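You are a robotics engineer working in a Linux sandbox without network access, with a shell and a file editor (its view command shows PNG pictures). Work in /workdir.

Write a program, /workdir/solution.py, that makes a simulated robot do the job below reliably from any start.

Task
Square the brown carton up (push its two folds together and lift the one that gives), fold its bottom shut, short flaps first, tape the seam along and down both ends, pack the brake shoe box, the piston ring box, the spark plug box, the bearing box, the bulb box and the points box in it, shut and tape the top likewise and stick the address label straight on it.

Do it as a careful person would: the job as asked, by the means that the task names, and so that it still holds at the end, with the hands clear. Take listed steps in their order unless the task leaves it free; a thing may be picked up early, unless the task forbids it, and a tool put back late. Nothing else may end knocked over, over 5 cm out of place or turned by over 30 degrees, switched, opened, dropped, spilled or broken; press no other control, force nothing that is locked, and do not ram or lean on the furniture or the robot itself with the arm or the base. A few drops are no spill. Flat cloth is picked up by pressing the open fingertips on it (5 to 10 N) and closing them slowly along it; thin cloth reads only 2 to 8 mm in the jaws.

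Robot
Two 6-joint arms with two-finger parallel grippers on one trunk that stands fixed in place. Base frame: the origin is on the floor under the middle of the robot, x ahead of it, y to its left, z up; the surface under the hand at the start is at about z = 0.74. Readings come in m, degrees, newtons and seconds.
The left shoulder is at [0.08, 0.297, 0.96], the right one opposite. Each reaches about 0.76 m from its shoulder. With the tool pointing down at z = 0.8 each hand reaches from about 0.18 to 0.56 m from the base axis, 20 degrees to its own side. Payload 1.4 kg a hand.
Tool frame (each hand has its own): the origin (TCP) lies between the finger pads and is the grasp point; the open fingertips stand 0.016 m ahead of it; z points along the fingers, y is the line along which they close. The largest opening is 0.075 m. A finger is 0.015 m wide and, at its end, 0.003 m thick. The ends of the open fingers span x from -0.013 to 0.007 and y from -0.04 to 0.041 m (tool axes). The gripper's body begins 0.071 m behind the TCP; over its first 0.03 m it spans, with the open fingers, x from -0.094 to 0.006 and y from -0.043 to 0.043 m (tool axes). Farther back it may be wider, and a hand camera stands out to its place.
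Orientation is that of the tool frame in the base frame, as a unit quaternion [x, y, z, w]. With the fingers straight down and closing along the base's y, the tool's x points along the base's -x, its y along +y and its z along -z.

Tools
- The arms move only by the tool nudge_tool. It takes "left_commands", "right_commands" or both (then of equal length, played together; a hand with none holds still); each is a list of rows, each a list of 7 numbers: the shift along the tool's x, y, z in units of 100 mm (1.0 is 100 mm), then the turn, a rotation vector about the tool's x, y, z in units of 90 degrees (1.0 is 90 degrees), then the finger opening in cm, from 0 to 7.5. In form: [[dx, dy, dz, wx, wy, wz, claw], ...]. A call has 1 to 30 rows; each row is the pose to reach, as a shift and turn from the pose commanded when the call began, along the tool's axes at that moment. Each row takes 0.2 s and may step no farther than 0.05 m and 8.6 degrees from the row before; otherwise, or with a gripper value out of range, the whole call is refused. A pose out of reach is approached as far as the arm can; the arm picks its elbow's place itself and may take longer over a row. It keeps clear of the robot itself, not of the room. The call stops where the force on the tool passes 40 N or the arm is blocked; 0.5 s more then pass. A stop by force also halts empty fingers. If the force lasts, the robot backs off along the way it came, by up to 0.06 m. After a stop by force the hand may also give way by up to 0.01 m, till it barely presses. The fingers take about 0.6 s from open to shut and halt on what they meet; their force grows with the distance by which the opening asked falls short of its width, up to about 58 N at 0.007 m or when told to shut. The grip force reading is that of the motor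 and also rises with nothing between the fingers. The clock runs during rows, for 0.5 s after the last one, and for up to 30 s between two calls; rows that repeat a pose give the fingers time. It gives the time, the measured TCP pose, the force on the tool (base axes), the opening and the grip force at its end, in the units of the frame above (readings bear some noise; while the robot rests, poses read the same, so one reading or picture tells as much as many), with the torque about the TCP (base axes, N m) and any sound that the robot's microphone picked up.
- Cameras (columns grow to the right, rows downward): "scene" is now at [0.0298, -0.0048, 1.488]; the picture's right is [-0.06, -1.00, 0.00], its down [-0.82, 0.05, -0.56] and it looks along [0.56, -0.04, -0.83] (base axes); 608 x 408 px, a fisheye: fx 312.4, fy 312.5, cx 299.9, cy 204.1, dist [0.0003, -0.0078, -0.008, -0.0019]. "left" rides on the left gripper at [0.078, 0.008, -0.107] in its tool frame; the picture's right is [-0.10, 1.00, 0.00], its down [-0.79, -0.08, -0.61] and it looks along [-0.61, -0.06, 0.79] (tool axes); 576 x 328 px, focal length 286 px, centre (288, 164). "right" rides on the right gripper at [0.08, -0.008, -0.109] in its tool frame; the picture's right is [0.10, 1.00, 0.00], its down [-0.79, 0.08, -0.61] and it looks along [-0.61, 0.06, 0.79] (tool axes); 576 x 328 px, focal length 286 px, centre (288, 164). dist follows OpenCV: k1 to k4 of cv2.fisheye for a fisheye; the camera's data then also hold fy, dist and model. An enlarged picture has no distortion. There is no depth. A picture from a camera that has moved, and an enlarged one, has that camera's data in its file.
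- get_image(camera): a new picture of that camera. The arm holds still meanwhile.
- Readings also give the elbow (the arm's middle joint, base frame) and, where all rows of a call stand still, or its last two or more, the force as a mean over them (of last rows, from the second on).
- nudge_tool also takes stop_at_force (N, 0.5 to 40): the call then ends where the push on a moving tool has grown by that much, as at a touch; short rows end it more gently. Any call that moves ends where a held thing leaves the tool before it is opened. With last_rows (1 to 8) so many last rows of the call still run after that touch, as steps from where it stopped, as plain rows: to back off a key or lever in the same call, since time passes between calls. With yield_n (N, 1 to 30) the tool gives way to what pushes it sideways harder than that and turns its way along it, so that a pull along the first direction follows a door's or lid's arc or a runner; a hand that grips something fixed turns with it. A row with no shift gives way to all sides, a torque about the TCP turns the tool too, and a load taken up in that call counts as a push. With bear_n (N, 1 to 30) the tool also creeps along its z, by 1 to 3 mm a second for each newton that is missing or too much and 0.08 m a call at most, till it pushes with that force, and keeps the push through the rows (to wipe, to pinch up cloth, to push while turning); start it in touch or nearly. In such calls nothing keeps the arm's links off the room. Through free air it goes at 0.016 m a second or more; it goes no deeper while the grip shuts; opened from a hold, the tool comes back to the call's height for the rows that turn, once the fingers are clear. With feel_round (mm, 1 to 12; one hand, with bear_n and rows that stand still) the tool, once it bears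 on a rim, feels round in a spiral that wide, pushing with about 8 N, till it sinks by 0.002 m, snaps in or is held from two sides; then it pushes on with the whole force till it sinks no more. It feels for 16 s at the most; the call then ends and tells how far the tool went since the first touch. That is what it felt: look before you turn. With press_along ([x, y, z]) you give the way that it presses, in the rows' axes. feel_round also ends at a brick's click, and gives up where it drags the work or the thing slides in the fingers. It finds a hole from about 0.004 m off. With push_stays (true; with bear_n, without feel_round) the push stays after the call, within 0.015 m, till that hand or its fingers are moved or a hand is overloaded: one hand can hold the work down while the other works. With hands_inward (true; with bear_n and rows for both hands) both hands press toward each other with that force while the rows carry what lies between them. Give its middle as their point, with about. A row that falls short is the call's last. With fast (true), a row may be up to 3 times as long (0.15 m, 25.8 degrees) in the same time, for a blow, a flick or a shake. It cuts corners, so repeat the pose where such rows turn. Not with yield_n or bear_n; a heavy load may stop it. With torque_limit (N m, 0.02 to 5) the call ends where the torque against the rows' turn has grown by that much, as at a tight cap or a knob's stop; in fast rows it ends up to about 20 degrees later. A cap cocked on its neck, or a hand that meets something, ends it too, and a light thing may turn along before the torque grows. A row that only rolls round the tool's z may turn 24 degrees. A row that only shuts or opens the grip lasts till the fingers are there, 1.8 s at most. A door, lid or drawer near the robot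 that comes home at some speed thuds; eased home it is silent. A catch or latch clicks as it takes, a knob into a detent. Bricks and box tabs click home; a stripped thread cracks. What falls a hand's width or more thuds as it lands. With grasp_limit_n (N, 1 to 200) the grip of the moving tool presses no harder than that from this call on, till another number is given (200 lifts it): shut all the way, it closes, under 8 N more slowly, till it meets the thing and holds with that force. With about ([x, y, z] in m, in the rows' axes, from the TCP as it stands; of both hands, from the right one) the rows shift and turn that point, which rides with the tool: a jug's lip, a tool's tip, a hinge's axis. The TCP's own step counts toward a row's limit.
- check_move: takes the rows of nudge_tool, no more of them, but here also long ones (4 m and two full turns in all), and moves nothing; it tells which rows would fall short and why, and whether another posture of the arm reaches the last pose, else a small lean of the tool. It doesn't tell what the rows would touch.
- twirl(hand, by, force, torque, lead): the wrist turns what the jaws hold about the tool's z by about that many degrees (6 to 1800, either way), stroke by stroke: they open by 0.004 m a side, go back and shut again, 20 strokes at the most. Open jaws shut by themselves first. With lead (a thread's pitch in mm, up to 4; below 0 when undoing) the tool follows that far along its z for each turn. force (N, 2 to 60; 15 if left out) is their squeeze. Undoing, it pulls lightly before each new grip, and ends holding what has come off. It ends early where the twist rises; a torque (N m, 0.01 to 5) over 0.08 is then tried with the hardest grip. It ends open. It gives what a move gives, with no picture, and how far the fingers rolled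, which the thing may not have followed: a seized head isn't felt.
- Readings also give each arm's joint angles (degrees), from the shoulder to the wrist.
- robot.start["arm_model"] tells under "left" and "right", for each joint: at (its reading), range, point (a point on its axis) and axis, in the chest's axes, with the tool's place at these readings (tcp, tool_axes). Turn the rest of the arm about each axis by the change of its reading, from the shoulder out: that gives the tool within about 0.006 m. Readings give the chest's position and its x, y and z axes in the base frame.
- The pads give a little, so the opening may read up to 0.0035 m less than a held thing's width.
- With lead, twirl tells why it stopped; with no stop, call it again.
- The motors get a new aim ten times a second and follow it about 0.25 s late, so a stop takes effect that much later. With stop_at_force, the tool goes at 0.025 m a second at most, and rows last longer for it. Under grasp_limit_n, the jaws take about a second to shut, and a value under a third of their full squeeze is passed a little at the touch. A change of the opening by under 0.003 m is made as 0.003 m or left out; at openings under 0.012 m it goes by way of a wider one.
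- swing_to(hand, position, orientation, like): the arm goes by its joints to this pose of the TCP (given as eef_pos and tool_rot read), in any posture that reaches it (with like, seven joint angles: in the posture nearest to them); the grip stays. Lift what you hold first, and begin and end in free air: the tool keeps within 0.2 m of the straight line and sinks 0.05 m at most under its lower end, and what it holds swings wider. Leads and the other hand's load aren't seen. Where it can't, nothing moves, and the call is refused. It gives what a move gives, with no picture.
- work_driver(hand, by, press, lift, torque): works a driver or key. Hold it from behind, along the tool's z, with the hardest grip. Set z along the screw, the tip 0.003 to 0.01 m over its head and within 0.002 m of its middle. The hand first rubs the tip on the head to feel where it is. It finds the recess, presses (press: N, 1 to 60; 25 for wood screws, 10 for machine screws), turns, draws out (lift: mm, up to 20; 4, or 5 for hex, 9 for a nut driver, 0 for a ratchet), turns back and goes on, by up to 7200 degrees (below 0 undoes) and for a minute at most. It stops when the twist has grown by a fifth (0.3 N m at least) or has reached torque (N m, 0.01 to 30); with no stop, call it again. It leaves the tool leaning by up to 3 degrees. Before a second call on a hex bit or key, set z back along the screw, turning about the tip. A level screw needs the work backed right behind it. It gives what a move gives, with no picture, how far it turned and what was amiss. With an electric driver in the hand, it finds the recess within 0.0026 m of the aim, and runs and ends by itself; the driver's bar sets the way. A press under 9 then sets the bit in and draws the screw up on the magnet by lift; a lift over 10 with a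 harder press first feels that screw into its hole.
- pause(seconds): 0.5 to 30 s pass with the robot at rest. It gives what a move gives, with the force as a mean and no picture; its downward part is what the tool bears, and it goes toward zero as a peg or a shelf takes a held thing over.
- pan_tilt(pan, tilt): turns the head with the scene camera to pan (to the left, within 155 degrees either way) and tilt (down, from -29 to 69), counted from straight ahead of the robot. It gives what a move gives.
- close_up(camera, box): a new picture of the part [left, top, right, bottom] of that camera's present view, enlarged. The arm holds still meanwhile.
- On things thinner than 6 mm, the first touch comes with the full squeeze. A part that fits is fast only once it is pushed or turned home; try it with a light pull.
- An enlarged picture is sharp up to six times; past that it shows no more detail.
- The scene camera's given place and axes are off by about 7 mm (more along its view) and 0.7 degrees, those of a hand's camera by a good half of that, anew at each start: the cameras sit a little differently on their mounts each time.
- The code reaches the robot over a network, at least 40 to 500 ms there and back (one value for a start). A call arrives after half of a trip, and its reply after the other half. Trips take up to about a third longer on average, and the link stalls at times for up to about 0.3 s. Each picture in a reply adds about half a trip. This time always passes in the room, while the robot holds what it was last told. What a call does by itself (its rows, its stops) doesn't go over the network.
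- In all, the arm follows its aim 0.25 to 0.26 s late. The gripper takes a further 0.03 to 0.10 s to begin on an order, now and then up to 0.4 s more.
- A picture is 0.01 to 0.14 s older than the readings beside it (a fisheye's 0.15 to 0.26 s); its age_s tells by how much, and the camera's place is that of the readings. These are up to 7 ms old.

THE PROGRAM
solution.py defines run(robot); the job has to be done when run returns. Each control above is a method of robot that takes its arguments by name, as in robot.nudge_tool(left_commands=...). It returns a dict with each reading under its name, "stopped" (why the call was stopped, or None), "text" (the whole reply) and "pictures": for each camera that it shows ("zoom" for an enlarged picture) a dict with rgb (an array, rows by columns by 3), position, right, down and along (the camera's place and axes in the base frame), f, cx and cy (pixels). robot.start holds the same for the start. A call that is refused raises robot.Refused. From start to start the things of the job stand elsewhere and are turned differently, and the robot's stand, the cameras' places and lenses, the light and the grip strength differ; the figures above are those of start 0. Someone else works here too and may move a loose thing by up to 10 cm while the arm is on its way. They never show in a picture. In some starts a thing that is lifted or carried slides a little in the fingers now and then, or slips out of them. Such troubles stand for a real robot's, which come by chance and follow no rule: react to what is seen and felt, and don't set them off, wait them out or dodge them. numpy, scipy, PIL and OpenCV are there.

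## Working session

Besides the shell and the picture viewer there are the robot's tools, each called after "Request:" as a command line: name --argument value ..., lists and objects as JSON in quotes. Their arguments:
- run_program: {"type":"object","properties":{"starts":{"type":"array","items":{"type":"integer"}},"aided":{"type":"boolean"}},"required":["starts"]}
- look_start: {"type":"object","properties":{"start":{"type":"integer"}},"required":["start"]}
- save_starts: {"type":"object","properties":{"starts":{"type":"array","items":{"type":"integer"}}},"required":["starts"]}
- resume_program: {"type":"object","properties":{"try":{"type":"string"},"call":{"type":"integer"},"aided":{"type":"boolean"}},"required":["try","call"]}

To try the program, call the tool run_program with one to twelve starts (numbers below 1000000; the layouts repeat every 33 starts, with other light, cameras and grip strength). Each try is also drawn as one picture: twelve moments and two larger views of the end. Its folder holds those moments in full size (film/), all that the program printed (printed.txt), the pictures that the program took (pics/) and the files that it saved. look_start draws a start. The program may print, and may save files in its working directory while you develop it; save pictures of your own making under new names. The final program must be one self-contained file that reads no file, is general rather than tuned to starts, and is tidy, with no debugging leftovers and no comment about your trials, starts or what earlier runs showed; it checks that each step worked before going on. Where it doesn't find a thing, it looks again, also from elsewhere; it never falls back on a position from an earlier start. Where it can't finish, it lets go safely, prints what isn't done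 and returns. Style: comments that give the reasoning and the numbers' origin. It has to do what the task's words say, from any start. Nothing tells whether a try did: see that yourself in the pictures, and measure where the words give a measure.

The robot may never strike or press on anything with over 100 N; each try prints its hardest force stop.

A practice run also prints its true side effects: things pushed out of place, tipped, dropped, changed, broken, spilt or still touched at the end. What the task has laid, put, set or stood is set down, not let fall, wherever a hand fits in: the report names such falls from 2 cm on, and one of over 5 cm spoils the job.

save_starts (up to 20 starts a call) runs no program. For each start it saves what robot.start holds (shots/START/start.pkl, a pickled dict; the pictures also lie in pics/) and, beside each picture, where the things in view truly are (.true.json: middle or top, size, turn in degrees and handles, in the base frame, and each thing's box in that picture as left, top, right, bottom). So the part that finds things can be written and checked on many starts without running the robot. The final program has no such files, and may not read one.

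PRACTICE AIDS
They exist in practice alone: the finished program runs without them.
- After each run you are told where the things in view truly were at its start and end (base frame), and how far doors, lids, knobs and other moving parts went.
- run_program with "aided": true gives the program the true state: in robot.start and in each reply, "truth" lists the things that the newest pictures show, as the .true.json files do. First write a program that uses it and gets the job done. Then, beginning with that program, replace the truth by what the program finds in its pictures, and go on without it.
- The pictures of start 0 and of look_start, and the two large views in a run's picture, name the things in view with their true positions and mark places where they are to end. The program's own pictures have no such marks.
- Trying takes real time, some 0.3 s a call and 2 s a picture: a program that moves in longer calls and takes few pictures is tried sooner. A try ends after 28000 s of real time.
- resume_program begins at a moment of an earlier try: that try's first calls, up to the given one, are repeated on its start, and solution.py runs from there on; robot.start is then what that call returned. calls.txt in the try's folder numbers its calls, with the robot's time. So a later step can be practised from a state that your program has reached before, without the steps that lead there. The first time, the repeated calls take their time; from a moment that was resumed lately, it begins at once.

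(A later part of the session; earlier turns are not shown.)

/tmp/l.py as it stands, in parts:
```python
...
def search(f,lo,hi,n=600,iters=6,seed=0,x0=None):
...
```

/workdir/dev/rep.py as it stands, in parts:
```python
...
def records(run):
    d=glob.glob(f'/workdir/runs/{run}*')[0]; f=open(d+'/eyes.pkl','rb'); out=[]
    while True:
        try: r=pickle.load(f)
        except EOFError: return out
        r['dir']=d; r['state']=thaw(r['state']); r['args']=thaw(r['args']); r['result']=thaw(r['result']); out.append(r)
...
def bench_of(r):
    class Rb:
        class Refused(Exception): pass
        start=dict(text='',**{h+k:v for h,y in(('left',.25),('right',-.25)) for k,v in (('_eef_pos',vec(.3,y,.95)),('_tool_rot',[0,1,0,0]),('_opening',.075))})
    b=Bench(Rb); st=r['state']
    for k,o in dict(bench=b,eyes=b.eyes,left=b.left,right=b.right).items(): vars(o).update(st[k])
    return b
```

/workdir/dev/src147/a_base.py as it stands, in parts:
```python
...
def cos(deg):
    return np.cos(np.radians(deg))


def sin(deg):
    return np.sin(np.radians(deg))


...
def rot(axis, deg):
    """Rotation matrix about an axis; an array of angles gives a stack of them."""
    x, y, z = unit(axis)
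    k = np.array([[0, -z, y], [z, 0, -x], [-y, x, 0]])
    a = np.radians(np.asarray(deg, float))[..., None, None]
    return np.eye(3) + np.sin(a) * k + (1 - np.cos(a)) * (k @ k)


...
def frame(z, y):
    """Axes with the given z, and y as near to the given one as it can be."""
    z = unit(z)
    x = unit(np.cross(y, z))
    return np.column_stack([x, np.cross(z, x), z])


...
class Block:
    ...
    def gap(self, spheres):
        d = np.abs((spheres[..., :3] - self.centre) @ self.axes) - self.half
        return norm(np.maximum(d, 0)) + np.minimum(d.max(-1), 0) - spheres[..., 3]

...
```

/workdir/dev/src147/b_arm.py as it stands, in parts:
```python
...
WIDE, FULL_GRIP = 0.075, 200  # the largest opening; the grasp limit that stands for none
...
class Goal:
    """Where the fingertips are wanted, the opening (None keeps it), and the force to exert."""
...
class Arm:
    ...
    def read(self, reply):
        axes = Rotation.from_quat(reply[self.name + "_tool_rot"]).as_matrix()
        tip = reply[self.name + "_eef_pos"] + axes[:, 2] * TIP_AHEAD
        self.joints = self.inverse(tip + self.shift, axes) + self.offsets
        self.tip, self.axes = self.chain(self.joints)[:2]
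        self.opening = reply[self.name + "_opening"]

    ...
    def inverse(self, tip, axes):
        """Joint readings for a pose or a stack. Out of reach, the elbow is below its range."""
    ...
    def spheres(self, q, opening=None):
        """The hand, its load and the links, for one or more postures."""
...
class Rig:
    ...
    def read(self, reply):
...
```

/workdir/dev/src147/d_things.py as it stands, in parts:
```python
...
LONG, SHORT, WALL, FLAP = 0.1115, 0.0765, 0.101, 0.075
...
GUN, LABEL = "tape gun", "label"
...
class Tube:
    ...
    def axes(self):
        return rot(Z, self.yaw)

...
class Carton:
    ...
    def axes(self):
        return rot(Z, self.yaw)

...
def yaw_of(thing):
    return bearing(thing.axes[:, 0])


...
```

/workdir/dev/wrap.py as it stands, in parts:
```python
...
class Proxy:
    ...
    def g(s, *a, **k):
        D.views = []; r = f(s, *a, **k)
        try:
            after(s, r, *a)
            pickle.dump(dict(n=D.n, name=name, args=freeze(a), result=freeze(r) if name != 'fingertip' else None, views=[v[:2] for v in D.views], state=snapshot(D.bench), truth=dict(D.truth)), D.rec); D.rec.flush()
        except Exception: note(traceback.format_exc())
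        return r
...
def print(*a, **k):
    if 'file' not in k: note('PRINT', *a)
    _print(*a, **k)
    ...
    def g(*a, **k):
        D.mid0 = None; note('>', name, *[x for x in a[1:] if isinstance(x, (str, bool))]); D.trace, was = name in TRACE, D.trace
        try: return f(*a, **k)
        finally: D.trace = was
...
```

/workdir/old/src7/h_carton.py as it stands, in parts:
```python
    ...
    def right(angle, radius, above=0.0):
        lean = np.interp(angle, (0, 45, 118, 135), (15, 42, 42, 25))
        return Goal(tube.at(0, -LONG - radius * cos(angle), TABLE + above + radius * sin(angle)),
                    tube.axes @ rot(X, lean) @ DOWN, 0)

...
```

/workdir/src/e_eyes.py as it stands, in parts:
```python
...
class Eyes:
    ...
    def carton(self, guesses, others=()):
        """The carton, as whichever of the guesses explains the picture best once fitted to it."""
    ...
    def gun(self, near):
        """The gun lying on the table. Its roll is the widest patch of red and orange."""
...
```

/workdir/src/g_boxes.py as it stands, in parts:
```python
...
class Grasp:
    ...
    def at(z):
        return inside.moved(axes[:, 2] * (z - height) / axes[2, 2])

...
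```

View /workdir/v/m.png

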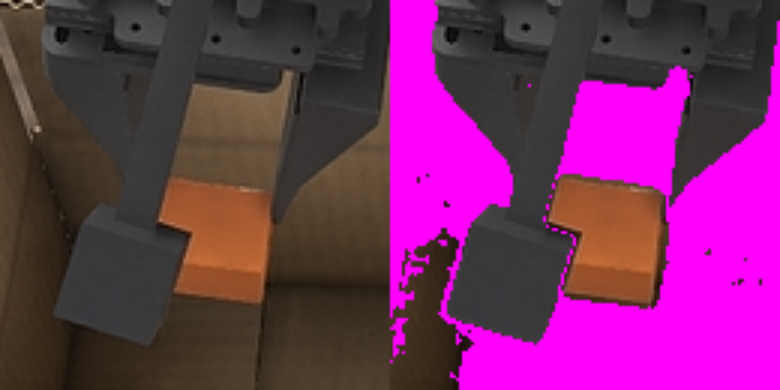

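Request:
run_program --starts '[200,205,208]'

```text
start 200: the program ran to its end; ended at 163 s after 109 calls; force stops 0; side effects: none; picture: runs/149_start200/film.png
truly, at the start (base frame, m): brown carton middle [0.47, -0.02, 0.742], turned -87.0 degrees; brake shoe box middle [0.732, 0.26, 0.758], turned 60.0 degrees; brown carton inside top [0.425, -0.022, 0.818], turned -87.0 degrees; piston ring box middle [0.749, 0.058, 0.749], turned 79.0 degrees; spark plug box middle [0.492, 0.28, 0.753], turned 49.0 degrees; bearing box middle [0.592, 0.182, 0.751], turned -28.0 degrees; bulb box middle [0.473, 0.189, 0.759], turned 166.0 degrees; points box middle [0.681, 0.402, 0.752], turned -51.0 degrees; address label middle [0.767, -0.427, 0.815], turned -77.0 degrees; brown carton front bottom flap middle [0.381, -0.024, 0.742], turned to 0.0 degrees (shut 90.0, open 0.0); brown carton left bottom flap middle [0.383, 0.011, 0.748], turned to 0.0 degrees (shut 90.0, open 0.0); brown carton back bottom flap middle [0.387, -0.174, 0.751], turned to 0.0 degrees (shut 90.0, open 0.0); brown carton left wall middle [0.468, 0.015, 0.748], turned to 2.0 degrees (shut 90.0, open 0.0); brown carton back wall middle [0.476, -0.17, 0.751], turned to 178.0 degrees (shut 90.0, open 0.0); steel plate middle [0.493, 0.59, 0.753], turned -80.0 degrees; brown carton left top flap middle [0.553, 0.019, 0.748], turned to 0.0 degrees (shut 90.0, open 0.0)
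truly, at the end (base frame, m): brown carton middle [0.468, -0.022, 0.742], turned -86.0 degrees; brake shoe box middle [0.732, 0.26, 0.758], turned 60.0 degrees; brown carton inside top [0.423, -0.024, 0.818], turned -86.0 degrees; piston ring box middle [0.749, 0.058, 0.749], turned 79.0 degrees; spark plug box middle [0.492, 0.28, 0.753], turned 49.0 degrees; bearing box middle [0.592, 0.182, 0.751], turned -27.0 degrees; bulb box middle [0.488, 0.184, 0.759], turned 163.0 degrees; points box middle [0.681, 0.402, 0.752], turned -51.0 degrees; address label middle [0.767, -0.427, 0.815], turned -77.0 degrees; red tape gun middle [0.547, -0.355, 0.769], turned 8.0 degrees; brown carton back wall middle [0.477, -0.171, 0.751], turned to 178.0 degrees (shut 90.0, open 0.0); brown carton back bottom flap middle [0.389, -0.177, 0.751], turned to 0.0 degrees (shut 90.0, open 0.0); brown carton back top flap middle [0.566, -0.166, 0.751], turned to 0.0 degrees (shut 90.0, open 0.0); steel plate middle [0.493, 0.59, 0.753], turned -80.0 degrees; plate rest middle [0.568, 0.59, 0.746], turned -90.0 degrees
truly, parts that move: brown carton front bottom flap turns from 90 (shut) to 0 (open) degrees: 0 at the start, 0 to 0 on the way, -0 at the end; brown carton left bottom flap turns from 90 (shut) to 0 (open) degrees: 0 at the start, 0 to 0 on the way, -0 at the end; brown carton back bottom flap turns from 90 (shut) to 0 (open) degrees: 0 at the start, 0 to 0 on the way, 0 at the end; brown carton left wall turns from 90 (shut) to 0 (open) degrees: 2 at the start, 2 to 2 on the way, 2 at the end; brown carton back wall turns from 90 (shut) to 0 (open) degrees: 178 at the start, 178 to 178 on the way, 178 at the end; brown carton left top flap turns from 90 (shut) to 0 (open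) degrees: 0 at the start, 0 to 0 on the way, 0 at the end; brown carton back top flap turns from 90 (shut) to 0 (open) degrees: 0 at the start, 0 to 0 on the way, 0 at the end; brown carton front top flap turns from 90 (shut) to 0 (open) degrees: 0 at the start, 0 to 0 on the way, 0 at the end
points box skipped
bulb box hangs True
back [ 0.017 -0.005 -0.003]
bearing box skipped
Done.
calls 109 t 162.3 real 138

start 205: the program ran to its end; ended at 145 s after 104 calls; force stops 0; side effects: none; picture: runs/149_start205/film.png
truly, at the start (base frame, m): brown carton middle [0.491, -0.001, 0.742], turned -92.0 degrees; brake shoe box middle [0.67, 0.36, 0.758], turned 144.0 degrees; brown carton inside top [0.446, 0.0, 0.818], turned -92.0 degrees; piston ring box middle [0.435, 0.284, 0.749], turned 30.0 degrees; spark plug box middle [0.415, 0.168, 0.753], turned -40.0 degrees; bearing box middle [0.543, 0.404, 0.751], turned 94.0 degrees; bulb box middle [0.456, 0.389, 0.759], turned -78.0 degrees; points box middle [0.672, 0.2, 0.752], turned -51.0 degrees; address label middle [0.652, -0.493, 0.815], turned -95.0 degrees; brown carton back bottom flap middle [0.398, -0.148, 0.751], turned to 0.0 degrees (shut 90.0, open 0.0); brown carton front bottom flap middle [0.402, 0.002, 0.742], turned to 0.0 degrees (shut 90.0, open 0.0); brown carton left bottom flap middle [0.407, 0.037, 0.748], turned to 0.0 degrees (shut 90.0, open 0.0); brown carton back wall middle [0.486, -0.151, 0.751], turned to 178.0 degrees (shut 90.0, open 0.0); brown carton left wall middle [0.492, 0.034, 0.748], turned to 2.0 degrees (shut 90.0, open 0.0); brown carton back top flap middle [0.575, -0.153, 0.751], turned to 0.0 degrees (shut 90.0, open 0.0); brown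 carton front top flap middle [0.579, -0.003, 0.742], turned to 0.0 degrees (shut 90.0, open 0.0)
truly, at the end (base frame, m): brake shoe box middle [0.67, 0.36, 0.758], turned 144.0 degrees; brown carton inside top [0.446, 0.0, 0.818], turned -92.0 degrees; piston ring box middle [0.435, 0.284, 0.749], turned 30.0 degrees; spark plug box middle [0.415, 0.168, 0.753], turned -40.0 degrees; bearing box middle [0.541, 0.408, 0.751], turned 92.0 degrees; bulb box middle [0.456, 0.389, 0.759], turned -78.0 degrees; points box middle [0.672, 0.2, 0.752], turned -51.0 degrees; address label middle [0.652, -0.493, 0.815], turned -95.0 degrees; red tape gun middle [0.586, -0.334, 0.769], turned 10.0 degrees; brown carton back wall middle [0.486, -0.151, 0.751], turned to 178.0 degrees (shut 90.0, open 0.0); steel plate middle [0.493, 0.59, 0.753], turned -80.0 degrees; brown carton back bottom flap middle [0.398, -0.148, 0.751], turned to 0.0 degrees (shut 90.0, open 0.0); brown carton back top flap middle [0.575, -0.153, 0.751], turned to 0.0 degrees (shut 90.0, open 0.0); plate rest middle [0.568, 0.59, 0.746], turned -90.0 degrees
truly, parts that move: brown carton back bottom flap turns from 90 (shut) to 0 (open) degrees: 0 at the start, 0 to 0 on the way, 0 at the end; brown carton front bottom flap turns from 90 (shut) to 0 (open) degrees: 0 at the start, 0 to 0 on the way, 0 at the end; brown carton left bottom flap turns from 90 (shut) to 0 (open) degrees: 0 at the start, 0 to 0 on the way, 0 at the end; brown carton back wall turns from 90 (shut) to 0 (open) degrees: 178 at the start, 178 to 178 on the way, 178 at the end; brown carton left wall turns from 90 (shut) to 0 (open) degrees: 2 at the start, 2 to 2 on the way, 2 at the end; brown carton back top flap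 turns from 90 (shut) to 0 (open) degrees: 0 at the start, 0 to 0 on the way, 0 at the end; brown carton front top flap turns from 90 (shut) to 0 (open) degrees: 0 at the start, 0 to 0 on the way, 0 at the end; brown carton left top flap turns from 90 (shut) to 0 (open) degrees: 0 at the start, 0 to 0 on the way, 0 at the end
points box skipped
bulb box skipped
bearing box hangs True
back [-0.002  0.004 -0.001]
Done.
calls 104 t 144.9 real 126

start 208: the program ran to its end; ended at 152 s after 103 calls; force stops 0; side effects: none; picture: runs/149_start208/film.png
truly, at the start (base frame, m): brown carton middle [0.464, 0.087, 0.742], turned -99.0 degrees; brake shoe box middle [0.386, 0.327, 0.758], turned -57.0 degrees; brown carton inside top [0.42, 0.093, 0.818], turned -99.0 degrees; piston ring box middle [0.558, 0.271, 0.749], turned 4.0 degrees; spark plug box middle [0.695, 0.277, 0.753], turned -90.0 degrees; bearing box middle [0.673, 0.413, 0.751], turned 94.0 degrees; bulb box middle [0.442, 0.529, 0.759], turned 35.0 degrees; points box middle [0.514, 0.414, 0.752], turned -67.0 degrees; address label middle [0.692, -0.375, 0.815], turned -90.0 degrees; brown carton back bottom flap middle [0.354, -0.048, 0.751], turned to 0.0 degrees (shut 90.0, open 0.0); brown carton back wall middle [0.442, -0.061, 0.751], turned to 178.0 degrees (shut 90.0, open 0.0); brown carton front bottom flap middle [0.377, 0.1, 0.742], turned to 0.0 degrees (shut 90.0, open 0.0); brown carton left bottom flap middle [0.386, 0.134, 0.748], turned to 0.0 degrees (shut 90.0, open 0.0); brown carton back top flap middle [0.529, -0.075, 0.751], turned to 0.0 degrees (shut 90.0, open 0.0); brown carton left wall middle [0.47, 0.121, 0.748], turned to 2.0 degrees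 (shut 90.0, open 0.0); red tape gun middle [0.501, -0.254, 0.769], turned -6.0 degrees
truly, at the end (base frame, m): brake shoe box middle [0.386, 0.327, 0.758], turned -57.0 degrees; brown carton inside top [0.42, 0.093, 0.818], turned -99.0 degrees; piston ring box middle [0.558, 0.271, 0.749], turned 4.0 degrees; spark plug box middle [0.695, 0.277, 0.753], turned -90.0 degrees; bearing box middle [0.673, 0.413, 0.751], turned 94.0 degrees; bulb box middle [0.448, 0.539, 0.759], turned 39.0 degrees; points box middle [0.514, 0.414, 0.752], turned -67.0 degrees; address label middle [0.692, -0.375, 0.815], turned -90.0 degrees; red tape gun middle [0.501, -0.254, 0.769], turned -6.0 degrees; label feeder middle [0.718, -0.375, 0.777], turned -90.0 degrees; brown carton back top flap middle [0.529, -0.075, 0.751], turned to 0.0 degrees (shut 90.0, open 0.0)
truly, parts that move: brown carton back bottom flap turns from 90 (shut) to 0 (open) degrees: 0 at the start, 0 to 0 on the way, 0 at the end; brown carton back wall turns from 90 (shut) to 0 (open) degrees: 178 at the start, 178 to 178 on the way, 178 at the end; brown carton front bottom flap turns from 90 (shut) to 0 (open) degrees: 0 at the start, 0 to 0 on the way, 0 at the end; brown carton left bottom flap turns from 90 (shut) to 0 (open) degrees: 0 at the start, 0 to 0 on the way, 0 at the end; brown carton back top flap turns from 90 (shut) to 0 (open) degrees: 0 at the start, 0 to 0 on the way, 0 at the end; brown carton left wall turns from 90 (shut) to 0 (open) degrees: 2 at the start, 2 to 2 on the way, 2 at the end; brown carton left top flap turns from 90 (shut) to 0 (open) degrees: 0 at the start, 0 to 0 on the way, 0 at the end; brown carton front top flap turns from 90 (shut) to 0 (open) degrees: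 0 at the start, 0 to 0 on the way, 0 at the end
points box skipped
bulb box hangs True
back [ 0.005  0.011 -0.   ]
bearing box skipped
Done.
calls 103 t 151.2 real 133
```

```bash
cd /workdir/dev; grep -a " gun (" ../runs/144_start173/log.txt | cut -c1-80 | tr '\n' ';'; echo; cat > s_.py <<'EOF'
exec(open('/workdir/dev/rep.py').read())
import re
for d in sorted(glob.glob('/workdir/runs/14[3-6]_*')):
    L=open(d+'/log.txt',errors='ignore').read().splitlines(); step=0; g={}
    for l in L:
        if '=====' in l: step=int(l.split()[3])
        m=re.search(r' gun \(array\(\[([^\]]*)\]\), (-?\d+)',l)
        if m:
            v=[float(x) for x in m[1].split(',')][:2]+[int(m[2])]
            if step==6: g[6]=v
            if step==12: g.setdefault(12,v)
    if 12 in g and (abs(g[6][2]-g[12][2])>7 or np.hypot(g[6][0]-g[12][0],g[6][1]-g[12][1])>.02): print(d[-12:],int(d.split('start')[1])%33,g)
run='144_start173'; L=open('/workdir/runs/'+run+'/log.txt',errors='ignore').read().splitlines()
n=[int(l.split()[0]) for l in L if '===== 12' in l][0]
r=[r for r in records(run) if r['n']<=n and r['name']=='carton'][-1]; b=bench_of(r); carton=b.carton; gun=b.items[GUN]; print(carton.centre,carton.yaw,gun.origin,yaw_of(gun))
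def goal(side, angle, out, above, force=0):
        normal = carton.axes[:, 0] * side
        across = Z * cos(angle) - normal * sin(angle)
        pointing = -Z * sin(angle) - normal * cos(angle)
        swing, roll = (34, -5) if side > 0 else (15, 1)
        across = rot(pointing, roll) @ across
        lower = carton.at(side * (SHORT + 0.003 + out), 0, above)
        return Goal(lower + 0.039 * across, frame(rot(across, swing) @ pointing, -side * across), WIDE, -force * normal)
for st in ((38,.075,0),(38,0,-.015),(62,0,-.022)):
    G=goal(-1,*st); q=b.right.inverse(G.tip,G.axes); S=b.right.spheres(q,WIDE); gp=gun.gap(S); print(st,q.round(),gp.min(),S[gp.argmin()],(S[:,2]-S[:,3]).min())
EOF
python s_.py; grep -n "def slide_stroke" -B42 -A44 ../src/h_carton.py | cut -d- -f2- ; cd ..; python - <<'EOF'
import cv2,numpy as np
ims=[]
for n in [814,818,821,831,890,899,905,909]:
    im=cv2.resize(cv2.imread(f'runs/147_start206/pics/{n}_zoom.png'),(380,380)); cv2.putText(im,str(n),(3,18),0,.6,(255,255,255),2); ims.append(im)
cv2.imwrite('v/m.png',np.vstack([np.hstack(ims[k:k+4]) for k in range(0,8,4)]))
EOF
```

```text
 16    5.2 gun (array([ 0.471, -0.257,  0.769]), 1); 78   99.8 gun (array([ 0.456, -0.249,  0.769]), 1);338  503.8 gun (array([ 0.456, -0.25 ,  0.769]), 1);348  533.1 gun (array([ 0.456, -0.249,  0.769]), 1);363  557.9 gun (array([ 0.287, -0.312,  0.769]), -90);365  562.9 gun (array([ 0.287, -0.312,  0.769]), -90);761 1218.3 gun (array([ 0.283, -0.32 ,  0.769]), -90);776 1252.8 gun (array([ 0.283, -0.319,  0.769]), -90);926 1515.1 gun (array([ 0.276, -0.325,  0.769]), -90);930 1524.1 gun (array([ 0.277, -0.325,  0.769]), -90);960 1575.2 gun (array([ 0.479, -0.248,  0.769]), 1);
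143_start159 27 {6: [0.377, -0.289, -61], 12: [0.372, -0.295, -53]}
143_start163 31 {6: [0.392, -0.28, -51], 12: [0.387, -0.256, -59]}
143_start165 0 {6: [0.334, -0.363, -66], 12: [0.355, -0.366, -65]}
144_start169 4 {6: [0.431, -0.274, -53], 12: [0.434, -0.296, -52]}
144_start172 7 {6: [0.443, -0.271, -44], 12: [0.449, -0.259, -56]}
145_start177 12 {6: [0.376, -0.337, -65], 12: [0.373, -0.328, -36]}
145_start181 16 {6: [0.39, -0.294, -51], 12: [0.457, -0.333, -44]}
146_start181 16 {6: [0.392, -0.344, -66], 12: [0.423, -0.337, -48]}
[0.405 0.027 0.   ] 65.0 [ 0.287 -0.272  0.769] -89.625
        axes = tilted(ahead + towards, tilt, roll)
        things = bench.things(bench.carton) + carton.blocks()
        alive = ease > 0
        ease[alive] = np.minimum(ease[alive], bench.ease(arm, point + gap * normal, axes[alive],
                                                         things, 0))
        if t == 0:
            first = axes
    # Fingers that point at the wall hold by their tips; their backs are slippery.
    merit = np.minimum(ease, 1.2) + 0.7 * cos(towards) * sin(tilt) - 0.0005 * abs(roll)
    return ease[merit.argmax()], first[merit.argmax()]


def on_wall(carton, wall, aside=0.0):
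    """Where fingertips touch a wall, so far anticlockwise of its middle, and its outer normal."""
    normal = carton.axes @ SIDES[wall]
    height = TABLE + SHORT if isinstance(carton, Tube) else carton.top - 0.035
    point = carton.centre + normal * ((LONG if wall % 2 else SHORT) + 0.005) + height * Z
    return point + aside * np.cross(Z, normal), normal


def plan_stroke(bench, target, aside):
    """The next part of the way to a place that both hands can follow: where the carton gets to,
    and for each side the wall to push on and the tool axes to begin with."""
    start = bench.carton
    strokes = int(abs(target.yaw - start.yaw) / 40) + 1
    walls = (LEFT_SIDE, RIGHT_SIDE) if isinstance(start, Tube) else range(4)
    if abs(target.yaw - start.yaw) < 5:  # a heavy carton is better pushed than dragged by friction
        way = target.centre - start.centre
        walls = sorted(walls, key=lambda wall: -abs(on_wall(start, wall)[1] @ way))
    best, plan = 0.3, None
    for share, wall in product(np.array([1, 0.6, 0.3]) / strokes, walls):
        if on_wall(start, wall)[1][1] > 0 and best < 0.9:
            end, sides = between(start, target, share), {1: wall, -1: (wall + 2) % 4}
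            found = {arm.side: pinches(bench, arm, start, end, sides[arm.side], aside)
                     for arm in bench.arms}
            if (ease := min(found[1][0], found[-1][0])) > best:
                best, plan = ease, (end, {side: (sides[side], found[side][1]) for side in sides})
    if not plan:
        raise Trouble("the carton stands where the hands can't take it")
    return plan


214:def slide_stroke(bench, target):
    """Move the carton towards a place, pinched between the fingertips of both hands."""
    rig, start = bench.rig, bench.carton
    # Packed, it takes 0.25 N m to turn, more than the fingertips' friction gives. So they then
    # push 5 cm off the walls' middles, as a couple.
    packed = 1 - len(bench.boxes()) / len(BOXES)
    couple = packed > 0.5 and abs(target.yaw - start.yaw) > 5
    aside = 0.05 * couple * np.sign(target.yaw - start.yaw)
    force = 2 if couple else 5 + 3 * packed
    end, hands = plan_stroke(bench, target, aside)

    def goal(side, t, gap, force=0):
        wall, axes = hands[side]
        point, normal = on_wall(between(start, end, t), wall, aside)
        return Goal(point + gap * normal, rot(Z, t * (end.yaw - start.yaw) / 2) @ axes, 0,
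                    -force * normal)

    bench.approach({arm: goal(arm.side, 0, 0.025) for arm in bench.arms})
    rig.move(both(bench, goal, [(0, 0)] + [(t, 0, force) for t in np.linspace(0, 1, 5)]),
             step=0.008, turn=2, hold=1)
    for arm in bench.arms:  # make up for the lag in the ways in which the carton gives
        normal = on_wall(end, hands[arm.side][0])[1]
        arm.correct([np.cross(Z, normal), Z] + [normal] * int(couple), gain=0.6)
    rig.move(both(bench, goal, [(1, 0, force)] * 3 + [(1, 0), (1, 0.03)]), step=0.012)
    bench.carton = end
    bench.rest()


def carry_by_flaps(bench, target):
    """Move the open carton by its two short flaps. The jaws set its shape as well as its place."""
    rig, start = bench.rig, bench.carton

    def pose(side, tilt, t, above, jaws=None):
        carton = between(start, target, t)
        axes = rot(Z, carton.yaw + (1 - t) * start.skew) @ rot(Y, -tilt) @ DOWN
        return Goal(carton.at(0, side * LONG, FLAP - 0.027 + above), axes, jaws)

    def ease(arm, tilt):
        poses = [pose(arm.side, tilt, *stage) for stage in product((0, 0.5, 1), (0, 0.06))]
        return min(20, *(slack(arm.inverse(p.tip, p.axes)) for p in poses)) - 0.1 * abs(tilt)

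    tilts = {arm.side: max(range(-20, 60, 5), key=lambda tilt: ease(arm, tilt))
             for arm in bench.arms}

    def goal(side, *stage):Traceback (most recent call last):
  File "/workdir/dev/s_.py", line 25, in <module>
    G=goal(-1,*st); q=b.right.inverse(G.tip,G.axes); S=b.right.spheres(q,WIDE); gp=gun.gap(S); print(st,q.round(),gp.min(),S[gp.argmin()],(S[:,2]-S[:,3]).min())
                                                                                   ^^^^^^^
AttributeError: 'Gun' object has no attribute 'gap'
```

View /workdir/v/m.png

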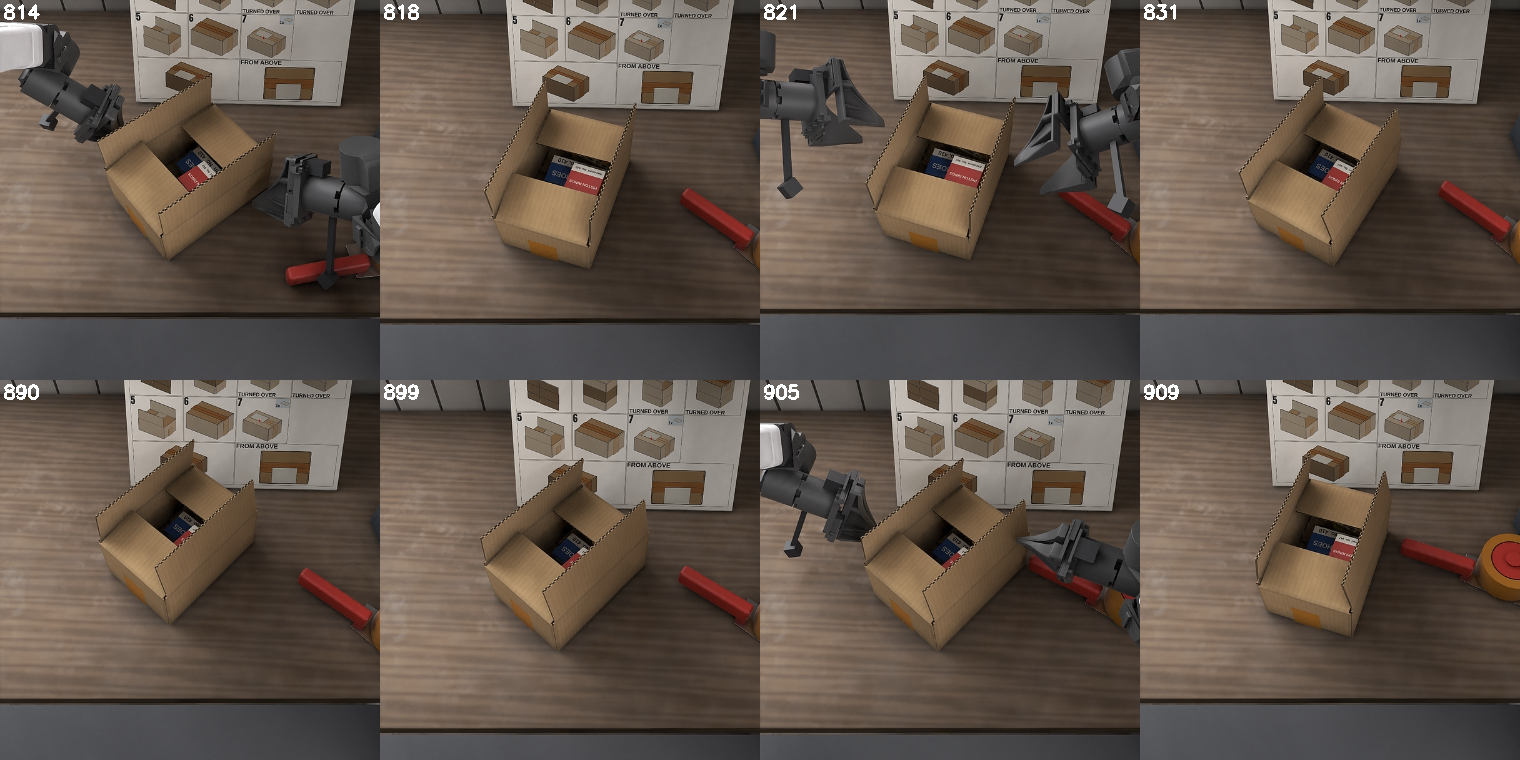

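```bash
cd /workdir/dev; python mk.py final; cd ..; awk 'length>100' solution.py | head; wc -l solution.py; python -c "import ast;ast.parse(open('solution.py').read())"; diff dev/final_147.py solution.py; grep -n "def fold_long_flaps" -A45 solution.py
```

```text
3010 solution.py
1228c1228,1240
<         return posed(p) if score > 0.6 * view.draw(band(p))[near].sum() else None
---
>         if score <= 0.6 * view.draw(band(p))[near].sum():
>             return None
>         # 9 mm of the shift are sag. The rest is mostly a roll of the wrist, 0.19 from the roller.
>         axes = posed(p).axes @ rot(Z, 0.7 * np.degrees((p[0] + 0.009) / 0.19))
>         return Gun(posed(p).at(Gun.ROLLER) - axes @ Gun.ROLLER, axes)
> 
>     def hangs_by_end(self, arm):
>         """Whether the box that is held over the carton has swung down between the pads: the carton
>         then shows where the far half of its top ought to be. Print may pass for a fifth of that."""
>         box, view = arm.load.thing, self.view(arm.tip, 0.4, shrink=1)
>         top = grid(np.linspace(0, 0.6, 7), np.linspace(-0.6, 0.6, 9), [1]).T * box.half
>         points = arm.tip + (box.centre + top @ box.axes.T) @ arm.axes.T
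>         return view.sample(view.mask("card", "wood"), points[None]).mean() > 0.35
1306c1318
<         self.balked = []  # boxes that have been taken out of the carton once, for a new grasp
---
>         self.balked = []  # boxes that have been brought back from the carton once, for a new grasp
1932a1945,1962
> def lay_back(bench, arm):
>     """Lay a box that hangs by its end back where it lay. Its lower end touches down first, and the
>     hand draws back as it sinks, which tips the box over that end."""
>     rig, load, box, swing = bench.rig, arm.load, arm.load.source, rot(Y, 60)
>     way = [arm.holding(box).moved(box.half[0] * (ahead * box.axes[:, 0] + above * Z))
>            for ahead, above in ((1.6, 2.5), (1.6, 1.4), (0.65, 1), (0.1, 0.4), (0, 0))]
>     arm.load = replace(load, thing=Block(swing @ load.thing.centre, swing @ load.thing.axes,
>                                          box.half))
>     rig.move({arm: arm.aim.moved(1.5 * box.half[0] * Z)}, step=0.012)
>     bench.go({arm: way[0]})
>     bench.check_hold(arm)
>     rig.settle(arm)
>     rig.move({arm: way[1:]}, step=0.006, hold=1)
>     bench.let_go(arm, min(WIDE, load.width + 0.026))
>     bench.items[load.name] = box
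>     rig.move({arm: arm.aim.moved(0.08 * Z)})
> 
> 
1948a1979,1982
>     if name not in bench.balked and bench.eyes.hangs_by_end(arm):  # on end, it would stop a flap
>         bench.balked.append(name)
>         lay_back(bench, arm)
>         raise Trouble(f"the {name} has swung down in the fingers")
2765c2799
<     swivel = norm(turn_between(gripped.thing.axes, held.axes))
---
>     swivel = abs(turn_between(gripped.thing.axes, held.axes) @ Y)
2549:def fold_long_flaps(bench):
2550-    slide(bench, replace(bench.carton, centre=bench.spot, yaw=LONG_FLAPS_YAW))
2551-    if bench.carton.flaps[::2].min() < 22:
2552-        break_long_flaps(bench)
2553-        bench.rest()
2554-        if bench.see_carton().flaps[::2].min() < 15:
2555-            raise Trouble("a long flap has not given way")
2556-    press_long_flaps(bench)
2557-    bench.rest()
2558-    if bench.see_carton().flaps[::2].min() < 15:  # past 20, the far one hardly shows in the outline
2559-        raise Trouble("a long flap has sprung back")
2560-
2561-
2562-# ------------------------------------------------------------------------------------------- tape
2563-
2564-GUN_TILTS, TAPING_TILT = np.arange(0, 41, 5), 15  # of the fingers on the handle
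2565-
2566-
2567-def gun_grasps(gun, reverse, tilts):
2568-    """Fingertip points and tool axes on the handle, from above.
2569-
2570-    The gun lies pointing away from the robot, and can only be taken with the hand's body towards
2571-    the roller. To tape, the wrist needs the reverse grasp; so the gun is parked crosswise, where
2572-    both are in reach, and taken anew. With the body over the roll, the hand has to keep back.
2573-    """
2574-    axes = rot(Y, -np.asarray(tilts, float)) @ DOWN @ rot(Z, 180 * reverse)
2575-    along = [-0.046 if reverse else np.interp(tilt, (0, 25), (-0.066, -0.048)) for tilt in tilts]
2576-    return gun.origin + grid(along, [-0.016], [-0.021]).T @ gun.axes.T, gun.axes @ axes
2577-
2578-
2579-def gun_ease(bench, gun, reverse, things):
2580-    tilts = [TAPING_TILT] if reverse else GUN_TILTS
2581-    return bench.ease_from_above(bench.right, *gun_grasps(gun, reverse, tilts), things, 0.06)
2582-
2583-
2584-def taping_spot(bench):
2585-    """At the seam's near end the wrist passes the robot's trunk; at x = 0.405 it would meet it."""
2586-    return np.maximum(bench.spot, 0.435 * X)
2587-
2588-
2589-def parking_room(bench, gun, things):
2590-    """How far a lying gun keeps from the things, the turning carton and the table's edge."""
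2591-    spheres, spots = gun.points(), vec(bench.spot, taping_spot(bench))
2592-    return min(min(thing.gap(spheres).min() for thing in things),
2593-               (cdist(spots[:, :2], spheres[:, :2]) - spheres[:, 3]).min() - 0.14,
2594-               gun.centre[0] - bench.eyes.edge - 0.04)
```

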